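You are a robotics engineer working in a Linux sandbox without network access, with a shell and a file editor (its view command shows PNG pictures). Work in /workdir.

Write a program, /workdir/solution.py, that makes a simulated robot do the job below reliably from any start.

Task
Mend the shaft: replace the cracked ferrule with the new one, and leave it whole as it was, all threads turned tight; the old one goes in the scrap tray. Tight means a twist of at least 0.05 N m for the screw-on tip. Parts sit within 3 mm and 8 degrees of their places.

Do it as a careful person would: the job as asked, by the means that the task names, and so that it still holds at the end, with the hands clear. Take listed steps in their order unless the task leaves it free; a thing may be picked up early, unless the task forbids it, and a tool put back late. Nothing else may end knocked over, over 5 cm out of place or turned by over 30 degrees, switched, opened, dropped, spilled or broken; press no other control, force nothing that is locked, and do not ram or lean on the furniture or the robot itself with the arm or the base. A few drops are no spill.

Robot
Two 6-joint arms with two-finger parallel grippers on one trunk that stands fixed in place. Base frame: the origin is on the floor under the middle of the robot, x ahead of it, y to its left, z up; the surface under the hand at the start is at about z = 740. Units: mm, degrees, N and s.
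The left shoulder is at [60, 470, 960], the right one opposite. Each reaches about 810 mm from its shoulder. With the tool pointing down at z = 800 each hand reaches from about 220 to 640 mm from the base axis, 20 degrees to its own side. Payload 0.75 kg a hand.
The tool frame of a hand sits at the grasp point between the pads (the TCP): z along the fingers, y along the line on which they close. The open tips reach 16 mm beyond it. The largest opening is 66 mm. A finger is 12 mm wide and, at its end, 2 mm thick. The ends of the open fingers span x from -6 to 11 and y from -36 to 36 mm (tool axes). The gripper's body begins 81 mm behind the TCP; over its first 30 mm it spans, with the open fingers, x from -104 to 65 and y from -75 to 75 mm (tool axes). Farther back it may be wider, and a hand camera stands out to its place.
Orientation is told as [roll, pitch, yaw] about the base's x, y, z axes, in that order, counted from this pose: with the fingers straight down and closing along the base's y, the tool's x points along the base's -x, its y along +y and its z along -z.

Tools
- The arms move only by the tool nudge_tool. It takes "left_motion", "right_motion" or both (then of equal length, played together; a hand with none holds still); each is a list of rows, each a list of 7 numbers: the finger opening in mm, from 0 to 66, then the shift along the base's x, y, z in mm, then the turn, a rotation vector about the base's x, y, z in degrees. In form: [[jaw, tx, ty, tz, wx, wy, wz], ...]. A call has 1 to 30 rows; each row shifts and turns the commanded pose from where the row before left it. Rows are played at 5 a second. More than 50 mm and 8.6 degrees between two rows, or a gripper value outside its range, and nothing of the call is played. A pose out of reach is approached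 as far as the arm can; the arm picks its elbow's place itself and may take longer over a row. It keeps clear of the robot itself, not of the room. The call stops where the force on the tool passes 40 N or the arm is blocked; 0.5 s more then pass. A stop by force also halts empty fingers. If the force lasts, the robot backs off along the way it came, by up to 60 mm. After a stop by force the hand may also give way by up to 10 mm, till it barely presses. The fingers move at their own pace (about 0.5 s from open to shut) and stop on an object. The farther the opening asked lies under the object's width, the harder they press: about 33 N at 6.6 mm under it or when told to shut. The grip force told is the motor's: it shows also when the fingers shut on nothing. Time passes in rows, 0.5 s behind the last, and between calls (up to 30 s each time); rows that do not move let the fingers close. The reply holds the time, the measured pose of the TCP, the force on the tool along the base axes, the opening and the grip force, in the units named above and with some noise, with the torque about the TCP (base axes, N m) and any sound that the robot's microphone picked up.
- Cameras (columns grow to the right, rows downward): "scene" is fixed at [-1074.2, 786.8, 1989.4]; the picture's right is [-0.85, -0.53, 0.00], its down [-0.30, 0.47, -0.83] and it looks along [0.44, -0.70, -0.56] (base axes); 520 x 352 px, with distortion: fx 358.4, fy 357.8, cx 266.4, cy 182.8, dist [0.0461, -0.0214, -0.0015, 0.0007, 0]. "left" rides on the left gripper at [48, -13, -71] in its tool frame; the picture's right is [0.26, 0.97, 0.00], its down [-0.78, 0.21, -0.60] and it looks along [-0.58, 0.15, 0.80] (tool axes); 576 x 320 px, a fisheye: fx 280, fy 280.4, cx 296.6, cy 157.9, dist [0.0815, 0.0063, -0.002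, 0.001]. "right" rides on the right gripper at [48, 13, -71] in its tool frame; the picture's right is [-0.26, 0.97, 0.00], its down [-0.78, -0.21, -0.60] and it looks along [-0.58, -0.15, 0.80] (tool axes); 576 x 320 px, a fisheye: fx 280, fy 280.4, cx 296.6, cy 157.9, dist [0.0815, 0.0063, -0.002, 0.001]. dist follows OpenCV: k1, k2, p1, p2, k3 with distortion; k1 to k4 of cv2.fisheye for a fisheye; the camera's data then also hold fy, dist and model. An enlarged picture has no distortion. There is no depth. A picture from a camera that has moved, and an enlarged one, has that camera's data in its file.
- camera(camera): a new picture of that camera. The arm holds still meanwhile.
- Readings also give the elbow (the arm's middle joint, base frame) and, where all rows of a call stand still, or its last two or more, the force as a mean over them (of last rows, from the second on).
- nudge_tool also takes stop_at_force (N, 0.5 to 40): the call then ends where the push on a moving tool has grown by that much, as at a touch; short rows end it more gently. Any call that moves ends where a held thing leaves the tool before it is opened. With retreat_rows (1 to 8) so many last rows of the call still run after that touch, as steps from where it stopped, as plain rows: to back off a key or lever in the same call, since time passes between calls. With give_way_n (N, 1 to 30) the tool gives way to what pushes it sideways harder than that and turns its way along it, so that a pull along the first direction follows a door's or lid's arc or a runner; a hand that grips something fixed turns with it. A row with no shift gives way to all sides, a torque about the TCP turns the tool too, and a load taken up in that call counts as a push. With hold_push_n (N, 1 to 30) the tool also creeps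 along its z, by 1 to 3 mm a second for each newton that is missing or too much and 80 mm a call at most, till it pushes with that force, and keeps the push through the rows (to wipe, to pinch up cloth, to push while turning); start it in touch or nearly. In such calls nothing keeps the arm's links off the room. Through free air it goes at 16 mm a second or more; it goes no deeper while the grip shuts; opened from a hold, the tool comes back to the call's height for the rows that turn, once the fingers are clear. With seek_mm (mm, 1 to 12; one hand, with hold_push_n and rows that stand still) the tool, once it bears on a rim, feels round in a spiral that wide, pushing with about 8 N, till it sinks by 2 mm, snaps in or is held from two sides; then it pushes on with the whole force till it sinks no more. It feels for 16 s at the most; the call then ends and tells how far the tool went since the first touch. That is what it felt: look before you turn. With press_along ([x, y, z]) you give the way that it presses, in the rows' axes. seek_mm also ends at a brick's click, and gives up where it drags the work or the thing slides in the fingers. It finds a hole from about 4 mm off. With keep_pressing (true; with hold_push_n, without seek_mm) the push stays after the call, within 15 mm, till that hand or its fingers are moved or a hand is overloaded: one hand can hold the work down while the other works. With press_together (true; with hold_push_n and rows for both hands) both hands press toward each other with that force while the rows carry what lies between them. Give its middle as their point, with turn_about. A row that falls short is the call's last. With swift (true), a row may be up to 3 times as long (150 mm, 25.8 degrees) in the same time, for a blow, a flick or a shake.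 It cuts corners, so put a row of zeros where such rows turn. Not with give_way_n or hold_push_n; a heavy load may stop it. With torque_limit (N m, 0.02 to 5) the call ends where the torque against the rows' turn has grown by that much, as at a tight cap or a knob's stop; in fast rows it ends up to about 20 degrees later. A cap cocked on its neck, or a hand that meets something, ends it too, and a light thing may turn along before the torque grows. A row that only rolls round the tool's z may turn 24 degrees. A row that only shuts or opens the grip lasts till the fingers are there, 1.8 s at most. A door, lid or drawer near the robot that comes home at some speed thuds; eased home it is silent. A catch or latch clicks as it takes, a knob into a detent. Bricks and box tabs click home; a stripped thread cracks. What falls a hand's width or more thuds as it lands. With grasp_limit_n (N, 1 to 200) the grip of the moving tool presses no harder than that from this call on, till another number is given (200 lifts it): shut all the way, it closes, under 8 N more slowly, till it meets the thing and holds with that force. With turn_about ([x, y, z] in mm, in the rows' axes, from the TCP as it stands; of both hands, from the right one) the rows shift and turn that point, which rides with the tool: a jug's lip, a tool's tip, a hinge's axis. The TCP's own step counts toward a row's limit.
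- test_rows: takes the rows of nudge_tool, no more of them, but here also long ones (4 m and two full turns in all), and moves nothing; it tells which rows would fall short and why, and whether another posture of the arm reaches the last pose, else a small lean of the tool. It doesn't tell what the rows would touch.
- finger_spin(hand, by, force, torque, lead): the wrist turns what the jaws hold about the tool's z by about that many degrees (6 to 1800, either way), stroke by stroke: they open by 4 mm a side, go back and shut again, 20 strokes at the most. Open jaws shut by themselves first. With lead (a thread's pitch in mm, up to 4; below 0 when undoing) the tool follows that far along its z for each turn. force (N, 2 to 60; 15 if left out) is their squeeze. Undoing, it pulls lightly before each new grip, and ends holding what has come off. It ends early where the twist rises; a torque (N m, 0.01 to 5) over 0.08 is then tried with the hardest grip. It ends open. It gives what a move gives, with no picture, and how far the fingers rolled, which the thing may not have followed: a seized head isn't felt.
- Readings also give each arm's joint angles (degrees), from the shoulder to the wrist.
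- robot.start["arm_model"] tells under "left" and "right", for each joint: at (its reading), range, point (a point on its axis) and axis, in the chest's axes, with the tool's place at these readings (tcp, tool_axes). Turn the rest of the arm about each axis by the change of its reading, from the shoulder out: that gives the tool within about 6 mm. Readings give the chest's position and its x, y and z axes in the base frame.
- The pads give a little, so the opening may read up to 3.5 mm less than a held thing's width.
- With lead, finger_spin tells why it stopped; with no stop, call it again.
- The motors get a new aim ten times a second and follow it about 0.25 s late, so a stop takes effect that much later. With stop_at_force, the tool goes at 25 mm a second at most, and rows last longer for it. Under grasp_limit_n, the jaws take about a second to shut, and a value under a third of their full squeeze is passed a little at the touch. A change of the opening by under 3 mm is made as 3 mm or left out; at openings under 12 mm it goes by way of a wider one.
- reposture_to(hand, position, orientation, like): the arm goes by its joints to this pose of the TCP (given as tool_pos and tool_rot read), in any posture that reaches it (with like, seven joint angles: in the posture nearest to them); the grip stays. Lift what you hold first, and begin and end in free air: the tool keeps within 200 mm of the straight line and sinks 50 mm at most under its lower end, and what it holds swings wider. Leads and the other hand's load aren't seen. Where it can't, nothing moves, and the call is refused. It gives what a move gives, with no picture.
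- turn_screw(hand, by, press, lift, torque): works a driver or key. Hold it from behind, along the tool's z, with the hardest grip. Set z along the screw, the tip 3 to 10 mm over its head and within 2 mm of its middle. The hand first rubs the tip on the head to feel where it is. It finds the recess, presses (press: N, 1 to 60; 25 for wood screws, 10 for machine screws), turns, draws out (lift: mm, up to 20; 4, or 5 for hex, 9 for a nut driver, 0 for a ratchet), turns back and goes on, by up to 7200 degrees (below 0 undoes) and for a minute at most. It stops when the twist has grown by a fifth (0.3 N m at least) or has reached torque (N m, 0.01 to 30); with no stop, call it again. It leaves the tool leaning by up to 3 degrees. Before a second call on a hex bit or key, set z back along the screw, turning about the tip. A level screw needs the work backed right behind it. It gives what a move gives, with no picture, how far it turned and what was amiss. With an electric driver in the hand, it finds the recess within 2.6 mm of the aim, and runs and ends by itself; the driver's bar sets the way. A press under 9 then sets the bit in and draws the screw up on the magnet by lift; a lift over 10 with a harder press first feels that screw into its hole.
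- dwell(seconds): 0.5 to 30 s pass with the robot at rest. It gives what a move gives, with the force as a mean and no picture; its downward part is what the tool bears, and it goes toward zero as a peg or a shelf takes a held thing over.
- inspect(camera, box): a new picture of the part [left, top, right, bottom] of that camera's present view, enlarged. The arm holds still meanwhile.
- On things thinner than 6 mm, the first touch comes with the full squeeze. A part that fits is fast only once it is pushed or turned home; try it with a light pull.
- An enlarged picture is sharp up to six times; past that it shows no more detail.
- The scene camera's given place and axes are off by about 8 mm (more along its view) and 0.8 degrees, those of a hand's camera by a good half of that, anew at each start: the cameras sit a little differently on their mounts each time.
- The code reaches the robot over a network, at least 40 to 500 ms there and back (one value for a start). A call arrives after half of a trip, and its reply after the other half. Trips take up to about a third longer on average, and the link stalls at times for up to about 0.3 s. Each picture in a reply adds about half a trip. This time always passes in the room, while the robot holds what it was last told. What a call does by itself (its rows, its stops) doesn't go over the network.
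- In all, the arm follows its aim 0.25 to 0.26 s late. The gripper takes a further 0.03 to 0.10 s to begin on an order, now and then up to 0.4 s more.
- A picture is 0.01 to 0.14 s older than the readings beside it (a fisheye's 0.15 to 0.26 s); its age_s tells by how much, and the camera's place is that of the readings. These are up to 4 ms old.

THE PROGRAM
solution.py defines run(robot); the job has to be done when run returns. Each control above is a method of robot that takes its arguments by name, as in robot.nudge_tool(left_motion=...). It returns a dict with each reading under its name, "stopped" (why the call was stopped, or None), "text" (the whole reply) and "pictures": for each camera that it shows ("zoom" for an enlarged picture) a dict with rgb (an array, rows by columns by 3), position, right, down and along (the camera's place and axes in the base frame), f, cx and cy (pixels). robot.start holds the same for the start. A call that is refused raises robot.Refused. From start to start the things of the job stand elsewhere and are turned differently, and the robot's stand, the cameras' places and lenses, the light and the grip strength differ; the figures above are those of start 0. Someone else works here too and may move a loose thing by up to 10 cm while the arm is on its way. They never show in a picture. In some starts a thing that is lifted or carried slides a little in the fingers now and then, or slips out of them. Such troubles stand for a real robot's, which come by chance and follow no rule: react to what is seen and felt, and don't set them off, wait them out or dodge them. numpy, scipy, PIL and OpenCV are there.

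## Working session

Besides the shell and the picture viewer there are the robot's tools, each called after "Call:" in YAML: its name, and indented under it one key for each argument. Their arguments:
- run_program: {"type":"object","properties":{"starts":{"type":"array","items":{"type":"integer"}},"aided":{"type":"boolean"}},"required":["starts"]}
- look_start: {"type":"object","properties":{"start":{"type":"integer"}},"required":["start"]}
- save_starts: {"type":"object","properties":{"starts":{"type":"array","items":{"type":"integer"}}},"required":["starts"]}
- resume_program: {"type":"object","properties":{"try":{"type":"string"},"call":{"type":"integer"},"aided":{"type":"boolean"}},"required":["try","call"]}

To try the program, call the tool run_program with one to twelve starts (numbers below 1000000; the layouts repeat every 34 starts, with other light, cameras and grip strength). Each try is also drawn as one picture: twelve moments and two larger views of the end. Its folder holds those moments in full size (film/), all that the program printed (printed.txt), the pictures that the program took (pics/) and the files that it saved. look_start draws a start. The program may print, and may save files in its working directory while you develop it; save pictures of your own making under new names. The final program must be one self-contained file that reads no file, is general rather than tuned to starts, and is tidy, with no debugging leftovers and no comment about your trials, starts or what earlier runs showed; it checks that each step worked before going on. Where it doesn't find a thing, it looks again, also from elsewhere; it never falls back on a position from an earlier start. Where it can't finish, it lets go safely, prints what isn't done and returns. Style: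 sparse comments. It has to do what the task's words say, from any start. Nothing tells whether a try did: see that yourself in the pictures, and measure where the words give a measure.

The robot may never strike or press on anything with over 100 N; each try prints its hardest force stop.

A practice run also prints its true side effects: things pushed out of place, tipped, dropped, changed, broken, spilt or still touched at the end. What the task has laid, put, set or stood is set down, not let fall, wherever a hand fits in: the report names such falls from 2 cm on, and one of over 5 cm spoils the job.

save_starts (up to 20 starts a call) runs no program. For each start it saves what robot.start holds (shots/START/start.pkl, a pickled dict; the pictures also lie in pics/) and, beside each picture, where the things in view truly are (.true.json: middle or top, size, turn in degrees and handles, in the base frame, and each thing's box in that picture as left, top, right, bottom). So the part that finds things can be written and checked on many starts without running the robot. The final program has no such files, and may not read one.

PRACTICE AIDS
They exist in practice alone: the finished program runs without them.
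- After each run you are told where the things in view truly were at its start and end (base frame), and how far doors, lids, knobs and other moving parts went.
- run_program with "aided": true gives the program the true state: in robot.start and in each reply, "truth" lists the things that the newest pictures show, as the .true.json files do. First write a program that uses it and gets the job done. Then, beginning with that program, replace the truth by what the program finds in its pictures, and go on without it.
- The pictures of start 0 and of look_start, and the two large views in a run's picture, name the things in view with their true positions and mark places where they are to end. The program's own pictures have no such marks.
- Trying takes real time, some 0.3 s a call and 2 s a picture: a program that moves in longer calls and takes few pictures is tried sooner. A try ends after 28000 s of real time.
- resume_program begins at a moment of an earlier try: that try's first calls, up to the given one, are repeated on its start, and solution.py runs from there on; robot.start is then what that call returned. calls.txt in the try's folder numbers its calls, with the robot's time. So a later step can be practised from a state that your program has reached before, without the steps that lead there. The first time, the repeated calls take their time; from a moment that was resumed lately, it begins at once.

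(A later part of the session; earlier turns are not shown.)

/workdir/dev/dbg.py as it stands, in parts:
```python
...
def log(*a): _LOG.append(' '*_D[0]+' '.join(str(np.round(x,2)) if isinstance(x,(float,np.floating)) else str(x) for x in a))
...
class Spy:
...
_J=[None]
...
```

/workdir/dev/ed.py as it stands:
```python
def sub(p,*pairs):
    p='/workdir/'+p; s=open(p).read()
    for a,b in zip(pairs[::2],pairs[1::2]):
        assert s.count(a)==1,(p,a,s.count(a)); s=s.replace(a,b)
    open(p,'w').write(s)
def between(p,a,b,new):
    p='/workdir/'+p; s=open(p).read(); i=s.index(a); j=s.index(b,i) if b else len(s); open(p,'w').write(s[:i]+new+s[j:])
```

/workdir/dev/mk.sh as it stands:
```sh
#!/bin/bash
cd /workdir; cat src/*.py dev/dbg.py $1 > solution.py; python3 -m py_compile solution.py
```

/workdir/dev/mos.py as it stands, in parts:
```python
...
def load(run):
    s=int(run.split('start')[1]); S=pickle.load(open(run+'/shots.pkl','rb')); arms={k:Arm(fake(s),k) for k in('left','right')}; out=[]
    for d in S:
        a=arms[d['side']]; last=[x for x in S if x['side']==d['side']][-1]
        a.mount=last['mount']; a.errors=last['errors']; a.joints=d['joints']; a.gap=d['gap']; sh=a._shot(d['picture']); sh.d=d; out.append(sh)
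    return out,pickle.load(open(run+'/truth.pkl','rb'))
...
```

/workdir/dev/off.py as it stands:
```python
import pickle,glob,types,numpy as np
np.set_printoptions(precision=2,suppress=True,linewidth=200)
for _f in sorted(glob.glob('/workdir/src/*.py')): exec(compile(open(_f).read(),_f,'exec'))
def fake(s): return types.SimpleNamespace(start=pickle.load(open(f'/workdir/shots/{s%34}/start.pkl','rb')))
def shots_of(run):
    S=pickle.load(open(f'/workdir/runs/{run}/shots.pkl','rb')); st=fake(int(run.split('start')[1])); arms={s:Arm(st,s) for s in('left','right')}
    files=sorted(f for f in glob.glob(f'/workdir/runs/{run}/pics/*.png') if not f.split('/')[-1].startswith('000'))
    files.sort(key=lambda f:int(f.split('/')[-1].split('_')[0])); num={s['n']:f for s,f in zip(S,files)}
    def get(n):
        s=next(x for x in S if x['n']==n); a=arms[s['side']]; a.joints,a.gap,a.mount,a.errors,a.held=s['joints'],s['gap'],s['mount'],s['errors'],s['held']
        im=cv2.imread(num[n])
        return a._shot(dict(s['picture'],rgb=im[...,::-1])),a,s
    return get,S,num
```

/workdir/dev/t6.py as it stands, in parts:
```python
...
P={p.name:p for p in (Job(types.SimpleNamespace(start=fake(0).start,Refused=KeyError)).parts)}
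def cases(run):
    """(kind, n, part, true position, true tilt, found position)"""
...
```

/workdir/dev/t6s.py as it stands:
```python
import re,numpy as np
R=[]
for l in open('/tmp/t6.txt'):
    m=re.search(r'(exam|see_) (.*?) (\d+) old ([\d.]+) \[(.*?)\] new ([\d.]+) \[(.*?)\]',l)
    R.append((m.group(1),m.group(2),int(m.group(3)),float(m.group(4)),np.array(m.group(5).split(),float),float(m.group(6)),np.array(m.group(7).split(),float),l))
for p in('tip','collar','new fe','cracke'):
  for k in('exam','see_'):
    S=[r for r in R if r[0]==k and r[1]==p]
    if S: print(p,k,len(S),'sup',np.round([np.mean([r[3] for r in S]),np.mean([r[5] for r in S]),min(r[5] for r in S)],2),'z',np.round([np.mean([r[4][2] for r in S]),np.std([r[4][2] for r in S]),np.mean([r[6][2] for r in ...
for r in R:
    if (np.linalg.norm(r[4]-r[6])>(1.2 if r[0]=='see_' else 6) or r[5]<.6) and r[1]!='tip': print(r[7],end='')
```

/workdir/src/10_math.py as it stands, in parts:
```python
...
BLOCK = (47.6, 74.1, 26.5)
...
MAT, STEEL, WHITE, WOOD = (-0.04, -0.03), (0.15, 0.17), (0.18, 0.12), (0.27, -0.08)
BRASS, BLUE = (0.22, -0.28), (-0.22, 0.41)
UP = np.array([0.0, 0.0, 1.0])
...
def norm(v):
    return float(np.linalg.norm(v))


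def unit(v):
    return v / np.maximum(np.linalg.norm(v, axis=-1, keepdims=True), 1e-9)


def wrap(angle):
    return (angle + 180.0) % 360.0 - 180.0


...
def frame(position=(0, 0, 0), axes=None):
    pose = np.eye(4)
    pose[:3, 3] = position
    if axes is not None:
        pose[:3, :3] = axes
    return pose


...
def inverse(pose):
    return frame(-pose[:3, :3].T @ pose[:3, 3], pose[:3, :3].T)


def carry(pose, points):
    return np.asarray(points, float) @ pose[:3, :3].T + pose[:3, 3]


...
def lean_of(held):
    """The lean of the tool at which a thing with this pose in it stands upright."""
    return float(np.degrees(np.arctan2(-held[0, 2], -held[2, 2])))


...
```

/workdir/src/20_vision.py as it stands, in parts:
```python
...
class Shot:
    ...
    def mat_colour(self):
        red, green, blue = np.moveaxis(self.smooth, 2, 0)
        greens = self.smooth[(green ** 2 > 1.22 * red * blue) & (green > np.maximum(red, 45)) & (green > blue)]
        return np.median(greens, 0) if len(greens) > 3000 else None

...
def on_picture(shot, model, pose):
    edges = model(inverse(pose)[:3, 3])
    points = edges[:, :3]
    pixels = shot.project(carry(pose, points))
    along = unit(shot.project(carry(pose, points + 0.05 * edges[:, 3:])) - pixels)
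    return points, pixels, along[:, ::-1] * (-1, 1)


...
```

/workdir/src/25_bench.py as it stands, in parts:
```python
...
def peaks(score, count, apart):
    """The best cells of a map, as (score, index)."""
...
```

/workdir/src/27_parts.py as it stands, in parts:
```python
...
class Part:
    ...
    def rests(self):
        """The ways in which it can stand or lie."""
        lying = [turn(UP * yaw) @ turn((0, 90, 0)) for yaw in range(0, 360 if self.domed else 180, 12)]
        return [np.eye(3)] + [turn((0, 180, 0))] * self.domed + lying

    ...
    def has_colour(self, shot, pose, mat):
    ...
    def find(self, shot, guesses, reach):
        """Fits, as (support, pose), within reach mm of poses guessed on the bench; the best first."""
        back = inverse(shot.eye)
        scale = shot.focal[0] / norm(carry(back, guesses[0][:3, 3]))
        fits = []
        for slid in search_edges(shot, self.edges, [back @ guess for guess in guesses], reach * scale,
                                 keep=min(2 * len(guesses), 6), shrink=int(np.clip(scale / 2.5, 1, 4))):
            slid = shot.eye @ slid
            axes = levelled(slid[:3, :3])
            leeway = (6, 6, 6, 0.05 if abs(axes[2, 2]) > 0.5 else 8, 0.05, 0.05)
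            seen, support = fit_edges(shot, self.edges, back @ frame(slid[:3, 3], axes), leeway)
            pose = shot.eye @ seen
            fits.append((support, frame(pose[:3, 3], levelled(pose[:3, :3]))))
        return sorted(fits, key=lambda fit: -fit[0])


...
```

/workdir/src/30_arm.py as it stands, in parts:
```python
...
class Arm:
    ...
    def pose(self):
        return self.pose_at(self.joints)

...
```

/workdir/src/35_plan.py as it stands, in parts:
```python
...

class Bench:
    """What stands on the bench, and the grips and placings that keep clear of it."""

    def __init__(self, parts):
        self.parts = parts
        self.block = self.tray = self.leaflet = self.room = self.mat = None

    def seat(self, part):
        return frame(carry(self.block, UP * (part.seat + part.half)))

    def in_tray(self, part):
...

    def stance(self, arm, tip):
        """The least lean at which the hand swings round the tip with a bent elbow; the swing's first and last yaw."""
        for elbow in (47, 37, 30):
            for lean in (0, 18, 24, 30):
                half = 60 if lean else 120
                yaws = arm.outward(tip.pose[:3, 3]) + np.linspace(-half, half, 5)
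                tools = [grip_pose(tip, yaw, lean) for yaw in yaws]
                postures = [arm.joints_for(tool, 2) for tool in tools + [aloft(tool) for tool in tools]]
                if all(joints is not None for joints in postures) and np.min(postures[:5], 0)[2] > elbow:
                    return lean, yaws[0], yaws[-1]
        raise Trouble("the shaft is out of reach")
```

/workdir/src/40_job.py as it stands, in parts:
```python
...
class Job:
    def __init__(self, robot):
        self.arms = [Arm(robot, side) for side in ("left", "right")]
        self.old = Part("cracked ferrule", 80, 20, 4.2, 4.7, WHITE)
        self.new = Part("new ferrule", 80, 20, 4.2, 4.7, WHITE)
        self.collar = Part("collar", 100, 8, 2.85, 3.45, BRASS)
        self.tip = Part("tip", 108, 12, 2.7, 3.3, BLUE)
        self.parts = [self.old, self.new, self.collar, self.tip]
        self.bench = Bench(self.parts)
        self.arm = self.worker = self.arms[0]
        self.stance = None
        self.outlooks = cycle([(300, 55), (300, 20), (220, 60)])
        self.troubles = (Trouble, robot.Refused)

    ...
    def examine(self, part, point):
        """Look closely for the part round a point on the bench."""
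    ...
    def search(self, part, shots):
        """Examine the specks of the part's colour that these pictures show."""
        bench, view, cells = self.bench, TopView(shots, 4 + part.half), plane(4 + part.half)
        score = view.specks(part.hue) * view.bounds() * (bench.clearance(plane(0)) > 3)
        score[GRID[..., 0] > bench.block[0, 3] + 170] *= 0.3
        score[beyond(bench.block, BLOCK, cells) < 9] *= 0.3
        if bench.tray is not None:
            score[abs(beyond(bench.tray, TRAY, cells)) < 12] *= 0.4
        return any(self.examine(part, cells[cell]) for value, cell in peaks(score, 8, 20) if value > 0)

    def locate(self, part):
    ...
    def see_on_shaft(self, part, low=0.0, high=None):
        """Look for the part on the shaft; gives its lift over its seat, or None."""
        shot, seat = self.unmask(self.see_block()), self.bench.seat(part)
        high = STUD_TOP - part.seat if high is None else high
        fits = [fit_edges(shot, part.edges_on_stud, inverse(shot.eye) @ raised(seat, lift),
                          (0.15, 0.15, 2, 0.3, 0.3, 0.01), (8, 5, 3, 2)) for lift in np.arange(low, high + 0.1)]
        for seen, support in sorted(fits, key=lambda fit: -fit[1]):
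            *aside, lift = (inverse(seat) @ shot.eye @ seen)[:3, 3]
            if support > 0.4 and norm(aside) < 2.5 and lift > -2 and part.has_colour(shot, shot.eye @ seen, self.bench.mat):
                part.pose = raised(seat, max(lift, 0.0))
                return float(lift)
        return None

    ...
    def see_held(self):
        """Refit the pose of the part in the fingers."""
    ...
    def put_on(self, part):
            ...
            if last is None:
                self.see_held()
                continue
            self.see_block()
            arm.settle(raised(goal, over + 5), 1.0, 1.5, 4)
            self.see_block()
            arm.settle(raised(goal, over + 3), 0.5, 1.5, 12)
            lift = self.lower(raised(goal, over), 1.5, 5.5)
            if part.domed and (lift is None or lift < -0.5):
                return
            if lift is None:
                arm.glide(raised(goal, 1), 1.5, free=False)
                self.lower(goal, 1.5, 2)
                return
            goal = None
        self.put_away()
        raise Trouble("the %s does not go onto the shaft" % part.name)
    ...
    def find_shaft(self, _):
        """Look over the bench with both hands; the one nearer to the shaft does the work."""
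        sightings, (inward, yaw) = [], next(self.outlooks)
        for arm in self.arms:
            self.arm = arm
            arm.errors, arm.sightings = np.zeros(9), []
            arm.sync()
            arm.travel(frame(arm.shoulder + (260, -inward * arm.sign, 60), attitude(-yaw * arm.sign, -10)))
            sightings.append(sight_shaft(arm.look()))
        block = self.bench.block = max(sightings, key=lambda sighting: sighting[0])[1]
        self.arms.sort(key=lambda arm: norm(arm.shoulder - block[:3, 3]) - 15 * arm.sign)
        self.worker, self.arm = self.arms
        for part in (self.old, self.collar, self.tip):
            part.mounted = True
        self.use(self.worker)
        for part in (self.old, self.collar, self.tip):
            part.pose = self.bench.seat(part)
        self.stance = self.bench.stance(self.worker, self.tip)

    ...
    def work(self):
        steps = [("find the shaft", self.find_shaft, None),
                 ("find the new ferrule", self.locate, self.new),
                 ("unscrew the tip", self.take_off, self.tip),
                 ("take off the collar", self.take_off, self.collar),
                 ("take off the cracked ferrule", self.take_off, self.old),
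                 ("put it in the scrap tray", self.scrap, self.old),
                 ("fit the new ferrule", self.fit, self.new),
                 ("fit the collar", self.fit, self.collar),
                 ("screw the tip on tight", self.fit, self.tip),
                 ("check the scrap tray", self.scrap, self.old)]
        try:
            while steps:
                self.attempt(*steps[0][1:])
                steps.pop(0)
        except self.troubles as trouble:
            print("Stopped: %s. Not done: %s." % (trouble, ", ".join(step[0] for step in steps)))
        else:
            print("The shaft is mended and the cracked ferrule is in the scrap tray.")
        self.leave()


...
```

```bash
cd /workdir && sed -i 's/12, 2.7, 3.3, BLUE/12, 2.85, 3.45, BLUE/' src/40_job.py && cat > dev/t11.py <<'E'
import sys,glob
sys.path.insert(0,'/workdir/dev')
from t6 import *
R={}
for run in sys.argv[1:]:
    run=run.split('/')[-1]; get,S,num=shots_of(run)
    j=Job(types.SimpleNamespace(start=fake(0).start,Refused=KeyError)); Q={p.name:p for p in j.parts}
    mats=[get(s['n'])[0].mat_colour() for s in S[4:16] if s['picture'].get('model')=='fisheye']; j.bench.mat=np.median([m for m in mats if m is not None],0)
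    for l in open(f'/workdir/runs/{run}/log.txt'):
        m=re.search(r'LIFT #(\d+) ([a-z ]+?) (None|-?[\d.]+) sup ([\d.]+).*ERR \[(.*?)\]',l)
        if m:
            n=int(m.group(1)); part=Q[m.group(2)]; e=np.array(m.group(5).split(),float); old=None if m.group(3)=='None' else float(m.group(3))
            if part.domed and old is not None and n%3: continue
            shot,a,s=get(n); j.arm=a; j.bench.block=s['block']; a.zoom=lambda *x,**k:shot; a.load=None; a.calibrate=lambda *x:None
            for p in j.parts: p.mounted=p.seat<part.seat or p is part and old is not None
            import off; F=[]; fe=off.fit_edges
            def rec(sh,model,*x,**k):
                r=fe(sh,model,*x,**k)
                if getattr(model,'__self__',None) is part: F.append(r[1])
                return r
            off.fit_edges=rec
            try: new=j.see_on_shaft(part) if old is None or not part.domed else j.see_on_shaft(part,old-2.6,old+2.4)
            except Trouble: new='noblock'
            off.fit_edges=fe
            if old is None:
                R.setdefault('absent '+part.name,[]).append((float(m.group(4)),max(F or [0]),0,0))
                if new is not None: print(run,n,part.name,'FALSE',new)
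            elif not isinstance(new,float): print(run,n,part.name,'LOST',new,old,F)
            elif 'stale' not in l:
                R.setdefault('lift '+part.name+(' home' if abs(old-e[2])<.3 else ''),[]).append((float(m.group(4)),max(F),old-round(max(old,0)-e[2]),new-round(max(old,0)-e[2])))
                if abs(new-old)>.8: print(run,n,part.name,old,new,e)
        m=re.search(r'HELD #(\d+) ([\d.]+) \[(.*?)\] (-?[\d.]+) .*ERR \[(.*?)\]',l)
        if m and 'stale' not in l:
            n=int(m.group(1)); shot,a,s=get(n); j.arm=a; a.zoom=lambda *x,**k:shot; a.load=part=Q[s['load']]; old=np.array(m.group(3).split(),float); e=np.array(m.group(5).split(),float)
            import off; F=[]; fe=off.fit_edges
            off.fit_edges=lambda *x,**k:(lambda r:(F.append(r[1]),r)[1])(fe(*x,**k))
            j.see_held(); off.fit_edges=fe; e2=e+a.pose[:3,:3]@(a.held[:3,3]-old)
            if norm((a.pose@a.held)[:2,3]-s['block'][:2,3])<10:
                R.setdefault('held z '+part.name,[]).append((float(m.group(2)),max(F),e[2],e2[2]))
                R.setdefault('held x '+part.name,[]).append((float(m.group(2)),max(F),e[:2]@unit(a.pose[:2,0]),e2[:2]@unit(a.pose[:2,0])))
            if norm(a.held[:3,3]-old)>1.5 or abs(wrap(lean_of(a.held)-float(m.group(4))))>3: print(run,n,part.name,'held',m.group(2),old,m.group(4),'%.2f'%max(F),a.held[:3,3],'%.1f'%lean_of(a.held),e,e2)
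for k,v in sorted(R.items()):
    v=np.array(v); print(k,len(v),'sup old',v[:,0].mean().round(2),v[:,0].min().round(2),'new',v[:,1].mean().round(2),v[:,1].min().round(2),v[:,1].max().round(2),'err',v[:,2:].mean(0),v[:,2:].std(0))
E
(python3 dev/t6.py all runs/032_* runs/031_* runs/030_* > /tmp/t6.txt; python3 dev/t6s.py > /tmp/t6s.txt) & python3 dev/t11.py runs/032_* runs/031_* runs/030_*; wait; cat /tmp/t6s.txt
```

```text
032_start22 372 tip held 0.52 [ 5.35 -0.12 16.51] -135.51 0.67 [ 4.37  0.17 18.19] -135.4 [2.66 1.   0.68] [ 1.97 -0.78  0.18]
032_start22 413 tip held 0.62 [ 4.32 -0.17 12.8 ] 25.18 0.82 [ 3.34  0.2  14.84] 23.9 [ 1.75 -0.11  3.38] [0.57 1.22 1.94]
032_start22 416 tip held 0.69 [ 4.48 -0.27 12.69] 25.26 0.79 [ 3.33  0.21 15.01] 24.0 [-1.89  1.62  1.34] [-0.11  0.53 -0.27]
032_start22 426 tip held 0.68 [ 4.47 -0.27 12.7 ] 25.72 0.81 [ 3.35  0.18 14.95] 24.5 [-1.32  1.16  0.83] [ 0.39  0.09 -0.73]
032_start22 439 tip held 0.61 [ 5.76 -0.21 13.52] 25.63 0.81 [ 4.72  0.21 15.71] 24.4 [-1.04  1.23  1.13] [ 0.58  0.18 -0.4 ]
032_start22 448 tip held 0.61 [ 6.29 -0.27 14.54] 25.94 0.82 [ 5.29  0.17 16.72] 24.8 [-1.83  0.88  0.56] [-0.22 -0.12 -0.97]
032_start25 371 tip held 0.44 [ 4.54  0.36 14.97] -135.39 0.70 [ 3.31 -0.01 17.14] -135.1 [ 0.04  0.86 -0.12] [-0.32 -1.55 -0.78]
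032_start25 376 tip held 0.47 [ 4.54  0.24 14.74] -136.9 0.79 [ 3.37 -0.03 17.04] -135.6 [-2.21 -1.67  2.7 ] [-1.77 -1.73  0.15]
032_start25 509 tip held 0.57 [4.82 0.1  7.94] -90.61 0.70 [ 3.59 -0.   10.21] -89.1 [-0.96 -2.25  2.12] [-1.75 -1.31 -0.15]
032_start25 514 tip held 0.58 [4.66 0.15 8.12] -90.92 0.62 [ 3.22 -0.04 10.62] -89.6 [ 0.93 -0.07  2.51] [ 2.05 -0.95 -0.  ]
032_start25 542 tip held 0.69 [7.18 0.19 8.19] 60.17 0.64 [ 4.84  0.04 12.68] 59.4 [ 3.48 -4.85  1.34] [ 2.35 -0.16 -0.2 ]
032_start31 364 tip held 0.53 [ 3.92 -0.08 15.66] -135.59 0.68 [ 2.94  0.13 17.32] -135.1 [-0.    0.99 -0.23] [ 0.22 -0.87 -0.72]
032_start31 370 tip held 0.5 [ 4.18 -0.13 15.03] -136.45 0.76 [ 2.96  0.19 17.35] -135.1 [ 0.64 -2.2   2.  ] [ 0.24 -2.45 -0.6 ]
032_start32 160 cracked ferrule -0.14 0.7392967833276174 [ 0.    0.   -0.14]
031_start14 148 tip held 0.58 [ 5.3   0.05 13.95] 18.47 0.81 [ 4.74 -0.09 15.35] 17.3 [ 0.34 -0.3   0.29] [ 0.21  0.66 -0.88]
031_start14 153 tip held 0.7 [ 5.36  0.05 13.78] 18.86 0.81 [ 4.78 -0.06 15.24] 17.3 [-0.52 -1.89 -0.27] [ 0.49 -1.74 -1.47]
031_start14 331 tip held 0.66 [ 4.67  0.   12.69] 18.97 0.76 [ 4.09 -0.12 14.1 ] 17.6 [-0.37 -0.46  0.16] [-0.56  0.53 -1.  ]
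031_start21 152 tip held 0.71 [ 3.37 -0.01 13.33] 18.1 0.77 [ 2.49  0.18 15.08] 16.3 [-1.1  -0.85  0.31] [ 0.22 -0.55 -1.12]
031_start21 157 tip held 0.65 [ 3.38 -0.03 13.43] 17.76 0.76 [ 2.51  0.18 15.09] 16.6 [-0.62  1.08  0.84] [-0.4  -0.26 -0.47]
031_start21 296 cracked ferrule held 0.6 [ 1.77  0.36 18.4 ] 37.55 0.75 [ 3.57 -0.03 16.08] 39.4 [ 1.31 -1.67 -1.07] [-0.46  0.6  -0.38]
031_start21 431 tip held 0.65 [ 5.14  0.02 13.52] 19.17 0.84 [ 4.37  0.15 15.14] 17.6 [0.19 1.56 1.89] [0.32 0.33 0.59]
031_start21 434 tip held 0.66 [ 5.15  0.01 13.56] 19.34 0.81 [ 4.45  0.14 15.08] 17.8 [-1.39 -0.52  0.7 ] [-0.25 -0.27 -0.51]
030_start1 100 tip FALSE 6.35724624448217
030_start12 99 tip 10.2 9.25348731386839 [-0.  -1.   2.2]
030_start3 190 tip held 0.64 [ 3.71 -0.12 12.82] 19.04 0.86 [ 2.98  0.15 14.48] 17.8 [-1.39 -0.5  -0.13] [-0.25 -0.11 -1.52]
030_start3 195 tip held 0.76 [ 3.76 -0.11 12.74] 19.28 0.89 [ 3.03  0.15 14.41] 17.9 [-1.37 -1.27  0.66] [-0.24 -0.7  -0.68]
030_start3 372 tip held 0.67 [ 4.72 -0.02 13.25] 18.89 0.87 [ 4.08  0.18 14.79] 17.5 [-1.52 -0.84  0.61] [-0.52 -0.36 -0.65]
030_start3 375 tip held 0.68 [ 4.79 -0.07 13.15] 19.26 0.81 [ 4.11  0.17 14.77] 17.9 [-0.92  0.04  0.14] [ 0.21  0.43 -1.17]
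030_start3 387 tip held 0.63 [ 4.82 -0.05 13.09] 19.84 0.84 [ 4.1   0.19 14.77] 18.6 [-1.63  0.15  0.22] [-0.43  0.54 -1.12]
absent collar 22 sup old 0.29 0.22 new 0.25 0.2 0.36 err [0. 0.] [0. 0.]
absent cracked ferrule 2 sup old 0.3 0.29 new 0.29 0.27 0.3 err [0. 0.] [0. 0.]
absent new ferrule 12 sup old 0.2 0.17 new 0.21 0.17 0.29 err [0. 0.] [0. 0.]
absent tip 34 sup old 0.19 0.13 new 0.22 0.14 0.55 err [0. 0.] [0. 0.]
held x collar 56 sup old 0.72 0.63 new 0.86 0.76 0.93 err [0.35 0.2 ] [0.36 0.36]
held x cracked ferrule 25 sup old 0.76 0.59 new 0.79 0.69 0.89 err [0.33 0.22] [0.62 0.42]
held x new ferrule 27 sup old 0.82 0.63 new 0.81 0.65 0.89 err [0.2  0.07] [0.4  0.42]
held x tip 60 sup old 0.82 0.58 new 0.89 0.76 0.98 err [ 0.42 -0.06] [0.69 0.48]
held z collar 56 sup old 0.72 0.63 new 0.86 0.76 0.93 err [0.25 0.08] [0.61 0.55]
held z cracked ferrule 25 sup old 0.76 0.59 new 0.79 0.69 0.89 err [0.08 0.03] [0.31 0.36]
held z new ferrule 27 sup old 0.82 0.63 new 0.81 0.65 0.89 err [0.28 0.17] [0.44 0.43]
held z tip 60 sup old 0.82 0.58 new 0.89 0.76 0.98 err [ 0.24 -0.53] [0.6  0.57]
lift collar home 58 sup old 0.77 0.47 new 0.86 0.58 0.96 err [-0.2  -0.07] [0.27 0.25]
lift cracked ferrule home 29 sup old 0.81 0.66 new 0.81 0.56 0.96 err [0.05 0.45] [0.15 0.18]
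lift new ferrule home 28 sup old 0.88 0.55 new 0.93 0.59 1.0 err [0.07 0.28] [0.06 0.07]
lift tip 164 sup old 0.85 0.52 new 0.91 0.52 0.98 err [-0.17 -0.41] [0.46 0.43]
lift tip home 55 sup old 0.88 0.69 new 0.93 0.76 0.98 err [ 0.02 -0.2 ] [0.29 0.27]
tip exam 44 sup [0.86 0.9  0.76] z [-0.04  2.7  -0.77  1.35]
tip see_ 77 sup [0.79 0.94 0.81] z [-0.25  1.47 -0.4   1.01]
collar exam 38 sup [0.79 0.83 0.75] z [-3.01  1.04  0.36  0.8 ]
collar see_ 64 sup [0.65 0.91 0.8 ] z [-0.26  1.08  0.33  0.83]
new fe exam 66 sup [0.95 0.91 0.8 ] z [0.33 1.   1.69 0.92]
new fe see_ 69 sup [0.85 0.93 0.81] z [0.38 1.05 0.62 0.77]
cracke exam 67 sup [0.86 0.83 0.75] z [-0.43  0.72  0.87  0.58]
cracke see_ 2 sup [0.75 0.92 0.91] z [1.15 0.35 0.35 0.25]
start22 285 see_ collar 0 old 0.68 [ 1.2 -0.1 -1.5] new 0.88 [0.3 0.5 0.5] t0 y0 0.0s
start22 287 see_ collar 0 old 0.56 [-0.3  1.2  1.1] new 0.91 [ 0.5  0.7 -0. ] t0 y0 0.0s
start25 246 see_ collar 180 old 0.56 [ 5.3  0.7 -2.4] new 0.85 [ 6.1 -0.4  0. ] t0 y0 0.0s
start25 284 see_ collar 180 old 0.61 [ 2.7  0.4 -1.7] new 0.84 [ 3.5 -0.5  0.6] t0 y0 0.0s
start28 244 see_ collar 0 old 0.59 [-0.  -1.  -1.5] new 0.85 [-0.8 -1.9  0.8] t0 y0 0.0s
start30 216 see_ new fe 90 old 0.79 [3.6 2.3 2.7] new 0.84 [3.  2.4 0.3] t90 y172 0.0s
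start30 218 see_ new fe 90 old 0.73 [3.4 2.  1.9] new 0.84 [3.  2.2 0.2] t90 y172 0.0s
start30 323 see_ collar 0 old 0.61 [ 0.5  0.7 -0.8] new 0.82 [ 0.8 -0.3  1.1] t0 y0 0.0s
start30 325 see_ collar 0 old 0.61 [ 0.5  0.6 -0.3] new 0.91 [ 0.8 -0.3  0.8] t0 y0 0.0s
start15 272 see_ collar 0 old 0.58 [ 1.4  0.  -2.7] new 0.82 [ 0.4 -0.6 -0.3] t0 y0 0.0s
start18 248 see_ collar 0 old 0.53 [-1.  -0.7 -0.2] new 0.80 [-1.2 -1.8  1.9] t0 y0 0.0s
start21 280 see_ cracke 0 old 0.75 [-0.7  1.5  1.5] new 0.91 [-0.4  0.2  0.6] t0 y0 0.0s
start21 282 see_ cracke 0 old 0.75 [-0.6  1.3  0.8] new 0.92 [-0.4 -0.1  0.1] t0 y0 0.0s
start21 380 see_ collar 0 old 0.54 [ 0.3 -1.2 -1.5] new 0.88 [ 0.2 -0.1  0.6] t0 y0 0.0s
start23 223 see_ collar 0 old 0.49 [-1.2  0.8 -0.4] new 0.92 [-1.5 -0.3  2. ] t0 y0 0.0s
start1 276 see_ collar 0 old 0.67 [ 0.2 -1.7 -0.6] new 0.97 [ 0.5 -0.8  0.2] t0 y0 0.0s
start11 302 see_ new fe 90 old 0.72 [2.7 0.  4.6] new 0.83 [2.9 0.6 1.8] t90 y89 0.0s
start11 304 see_ new fe 90 old 0.86 [ 2.7 -0.3  4.4] new 0.82 [3.2 0.1 1.9] t90 y89 0.0s
start12 233 see_ collar 0 old 0.53 [ 1.  -0.  -2.2] new 0.94 [0.4 1.1 0.3] t0 y0 0.1s
start13 309 see_ collar 0 old 0.66 [ 0.4 -1.4  0.6] new 0.89 [-0.4 -0.9  2.5] t0 y0 0.1s
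start3 326 see_ collar 0 old 0.60 [ 0.3 -1.7 -1.9] new 0.88 [ 0.1 -0.5  0.4] t0 y0 0.0s
start3 328 see_ collar 0 old 0.64 [ 0.1 -1.3 -0.7] new 0.95 [-0.1 -0.3  0.6] t0 y0 0.0s
start9 258 see_ collar 0 old 0.68 [ 0.   0.6 -1.3] new 0.91 [ 0.3 -0.1  0.4] t0 y0 0.0s
```

```bash
cd /workdir && cat > dev/t8.py <<'E'
import sys
sys.path.insert(0,'/workdir/dev')
from t6 import *
ims=[]
for run,n in (('030_start11',304),('032_start30',218),('031_start24',203)):
  get,S,num=shots_of(run); c={c[1]:c for c in cases(run)}[n]; shot,a,s=get(n); p=P['new ferrule']
  for d in(0,5):
    sup,pose=p.find(shot,[frame(c[3]+UP*d,ax) for ax in p.rests()],8)[0]; print(sup,pose[:3,3]-c[3])
    _,px,_=on_picture(shot,p.edges,inverse(shot.eye)@pose); m=px.mean(0); h=abs(px-m).max()*1.1; k=210/h
    M=np.array([[-k,0,210+k*m[0]],[0,-k,210+k*m[1]]]); im=cv2.warpAffine(shot.rgb[...,::-1].astype(np.uint8),M,(420,420),flags=cv2.INTER_CUBIC)
    if d==0:
      for u in px@M[:,:2].T+M[:,2]: cv2.circle(im,tuple(int(v) for v in u*16),16,(0,0,255),-1,16,4)
    ims.append(im)
cv2.imwrite('/tmp/t1.png',np.vstack([np.hstack(ims[::2]),np.hstack(ims[1::2])]))
E
python3 dev/t8.py
```

```text
0.8207547169811321 [3.17 0.08 1.92]
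0.8207547169811321 [3.17 0.08 1.93]
0.839622641509434 [3.04 2.16 0.16]
0.5943396226415094 [3.37 2.01 1.29]
0.9224137931034483 [ 1.07 -1.38  1.09]
0.9224137931034483 [ 1.06 -1.38  1.09]
```

View /tmp/t1.png

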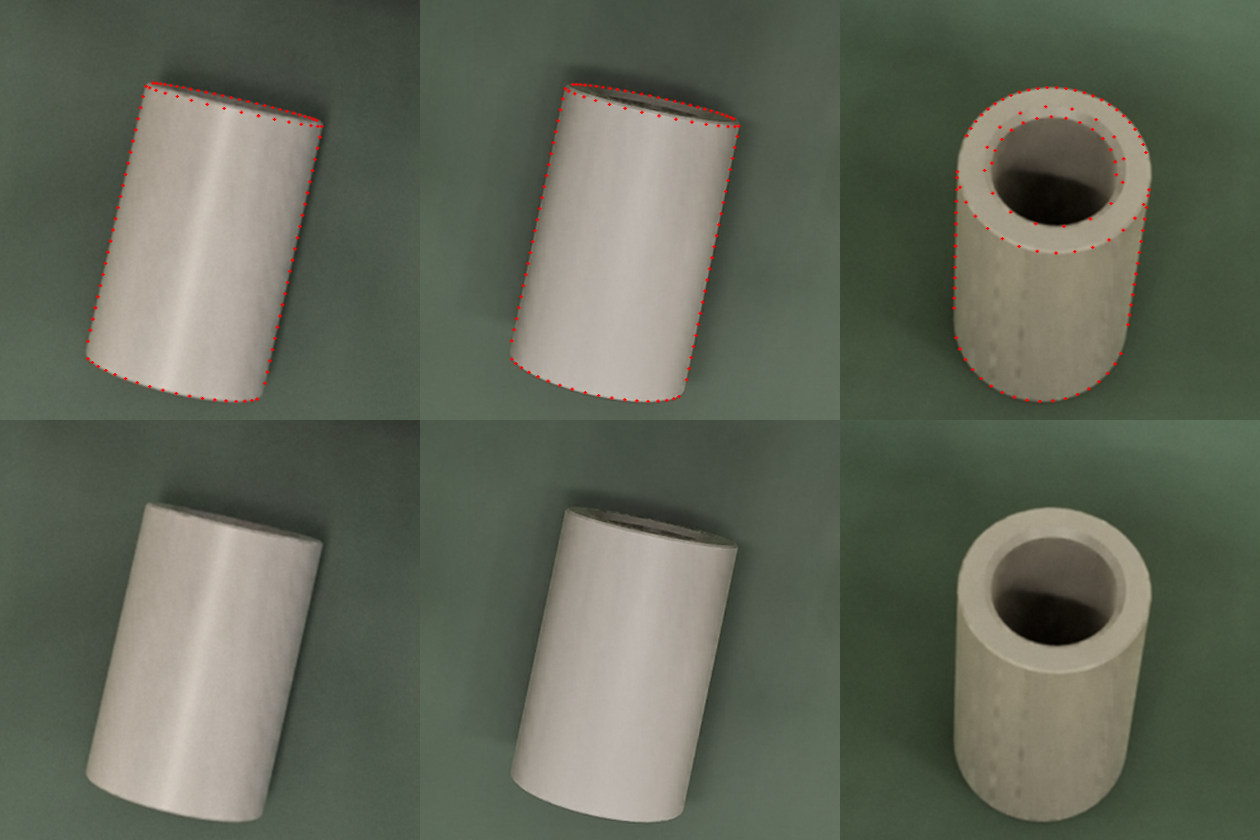

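```bash
cd /workdir && sed -i 's/lift is None or lift < -0.5/lift is None or lift < -0.9/' src/40_job.py && awk 'length>118 {print FILENAME":"FNR": "length": "$0}' src/*.py; cat src/*.py > /tmp/s.py; python3 - <<'E'
import ast,re
s=open('/tmp/s.py').read(); t=ast.parse(s)
names=[n.name for n in ast.walk(t) if isinstance(n,(ast.FunctionDef,ast.ClassDef))]+[x.id for n in t.body if isinstance(n,ast.Assign) for tt in n.targets for x in ast.walk(tt) if isinstance(x,ast.Name)]
print('unused',[n for n in names if len(re.findall(r'\b'+n+r'\b',s))<2])
for f in ast.walk(t):
    if isinstance(f,ast.FunctionDef):
        st={x.id for x in ast.walk(f) if isinstance(x,ast.Name) and isinstance(x.ctx,ast.Store)}|{a.arg for a in f.args.args}
        ld={x.id for x in ast.walk(f) if isinstance(x,ast.Name) and isinstance(x.ctx,ast.Load)}
        u=st-ld-{'_'}
        if u: print(f.name,u)
attrs={x.attr for x in ast.walk(t) if isinstance(x,ast.Attribute) and isinstance(x.ctx,ast.Store)}-{x.attr for x in ast.walk(t) if isinstance(x,ast.Attribute) and isinstance(x.ctx,ast.Load)}
print(attrs, s.count('"""')//2, len(s.split('\n')))
E
grep -n "rest=\|options\b" src/30_arm.py src/40_job.py | cut -c1-140; grep -n -B3 "^# -----" /tmp/s.py | cut -c1-60
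```

```text
src/25_bench.py:43: 119:         self.tones = sum(tones * (weight / self.weight)[..., None] for tones, weight in self.layers).astype(np.float32)
src/27_parts.py:67: 121:         return self.hue == min((BLUE, BRASS, WHITE, MAT, WOOD), key=lambda hue: norm(np.median(tones, (0, 1))[:2] - hue))
src/40_job.py:218: 124:             if support > 0.4 and norm(aside) < 2.5 and lift > -2 and part.has_colour(shot, shot.eye @ seen, self.bench.mat):
unused ['run']
stance {'self'}
set() 85 1626
src/30_arm.py:101:    def play(self, aims, **options):
src/30_arm.py:117:            self.note(self.robot.nudge_tool(**{self.side + "_motion": batch}, **options))
src/30_arm.py:128:    def follow(self, path, rest=1, free=True):
src/30_arm.py:138:    def glide(self, goal, pace=25.0, **options):
src/30_arm.py:146:        self.follow([joints for joints in path if joints is not None], **options)
src/30_arm.py:160:        self.follow(path, rest=2)
src/30_arm.py:198:    def set_jaw(self, opening, **options):
src/30_arm.py:200:        self.play([None], **options)
src/40_job.py:148:        arm, options = self.arm, []
src/40_job.py:154:                    options.append((-min(np.linalg.norm(sight[:, :2], axis=1).min(), 35), pose))
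src/40_job.py:156:        if options:
src/40_job.py:157:            self.go(cheapest(options)[1], None if arm.load else 50)
src/40_job.py:158:        return bool(options)
src/40_job.py:307:        arm.glide(backed(part.pose @ grip, height - 3), 3, rest=2)
src/40_job.py:333:            options = []
src/40_job.py:336:                options.append((cost + rank, tool, point))
src/40_job.py:337:            if cheapest(options)[0] < np.inf:
src/40_job.py:338:                _, tool, point = cheapest(options)
src/40_job.py:348:        options = []
src/40_job.py:352:                options.append((cost + 15 * (arm is not self.worker), tool, arm))
src/40_job.py:353:        if cheapest(options)[0] == np.inf:
src/40_job.py:355:        _, tool, arm = cheapest(options)
src/40_job.py:434:            arm.follow([joints for joints in path if joints is not None], rest=int(arm.jaw > 0), free=arm.jaw > 0)
37-    """A step that could not be done."""
38-
39-
40:# -------------------------------------------------------
--
119-    return float(np.degrees(np.arccos(np.clip(pose[2, 2]
120-
121-
122:# ------------------------------------------------------
--
346-    return [pose for _, pose in sorted(found, key=lambda
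347-
348-
349:# ------------------------------------------------------
--
465-    return best, frame((*GRID[cell], TABLE), turn(UP * y
466-
467-
468:# ------------------------------------------------------
--
563-    return turn(UP * bearing(axes[:, 2]) * (tilt == 90))
564-
565-
566:# ------------------------------------------------------
--
819-        self.errors = least_squares(misses, self.errors,
820-
821-
822:# ------------------------------------------------------
--
968-        raise Trouble("the shaft is out of reach")
969-
970-
971:# ------------------------------------------------------
```

```bash
cd /workdir && python3 - <<'E'
import sys; sys.path.insert(0,'/workdir/dev')
from ed import *
sub('src/25_bench.py','''        self.tones = sum(tones * (weight / self.weight)[..., None] for tones, weight in self.layers).astype(np.float32)
''','''        self.tones = np.float32(sum(tones * (weight / self.weight)[..., None] for tones, weight in self.layers))
''')
sub('src/27_parts.py','''        return self.hue == min((BLUE, BRASS, WHITE, MAT, WOOD), key=lambda hue: norm(np.median(tones, (0, 1))[:2] - hue))
''','''        seen = np.median(tones, (0, 1))[:2]
        return self.hue == min((BLUE, BRASS, WHITE, MAT, WOOD), key=lambda hue: norm(seen - hue))
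''')
sub('src/40_job.py','''            *aside, lift = (inverse(seat) @ shot.eye @ seen)[:3, 3]
            if support > 0.4 and norm(aside) < 2.5 and lift > -2 and part.has_colour(shot, shot.eye @ seen, self.bench.mat):
''','''            pose = shot.eye @ seen
            *aside, lift = pose[:3, 3] - seat[:3, 3]
            if support > 0.4 and norm(aside) < 2.5 and lift > -2 and part.has_colour(shot, pose, self.bench.mat):
''',
'''        """Examine the specks of the part's colour that these pictures show."""
''','''        """Examine the specks of the part's colour that these pictures show, and the top of the block."""
''',
'''        return any(self.examine(part, cells[cell]) for value, cell in peaks(score, 8, 20) if value > 0)
''','''        points = [cells[cell] for value, cell in peaks(score, 8, 20) if value > 0]
        points += [carry(bench.block, (0, y, BLOCK[2] + part.half)) for y in (-20, 20)]
        return any(self.examine(part, point) for point in points)
''',
'''        except self.troubles as trouble:
            print''','''        except Exception as trouble:
            print''',
'self.bench.stance(self.worker, self.tip)','stance_for(self.worker, self.tip)',
'"unscrew the tip"','"unscrew the tip and set it aside"','"take off the collar"','"set the collar aside"')
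s=open('src/35_plan.py').read(); i=s.index('    def stance(')
body=s[i:].rstrip()+'\n'; s=s[:i].rstrip()+'\n\n\n'
body=''.join(l[4:] for l in body.splitlines(True)).replace('def stance(self, arm, tip)','def stance_for(arm, tip)')
s=s.replace('class Bench:',body+'\n\nclass Bench:'); open('src/35_plan.py','w').write(s)
E
cat > dev/exp10.py <<'E'

# ---- drop tests over the shaft
_rng=np.random.default_rng(); _DROPS={}
_ga=Spy.__getattr__
def _getattr(s,k):
    g=_ga(s,k)
    if k!='nudge_tool': return g
    def h(**kw):
        j=_J[0]; a=j.arm; key=a.side+'_motion'; rows=kw.get(key)
        if rows and a.load and rows[0][0]==0 and a.height>138 and norm((a.pose@a.held-j.bench.block)[:2,3])<8:
            step=(a.load.name,j.new.mounted)
            if step not in _DROPS:
                _DROPS[step]=1
                if _rng.random()<0.6:
                    d=_rng.uniform(0,14); t=_rng.uniform(0,6.28)
                    g(**{key:[[0.0,float(d*np.cos(t)),float(d*np.sin(t)),0,0,0,0]]+[[0.0]*7]*2+[[17.0]+[0.0]*6]*2})
                    r=g(**{key:[[0.0]*7]*2}); r['stopped']='the held thing left the tool'
                    log('DROP',a.load.name,d)
                    return r
        return g(**kw)
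    return h
Spy.__getattr__=_getattr
E
dev/mk.sh dev/exp10.py
```

```text
(no output)
```

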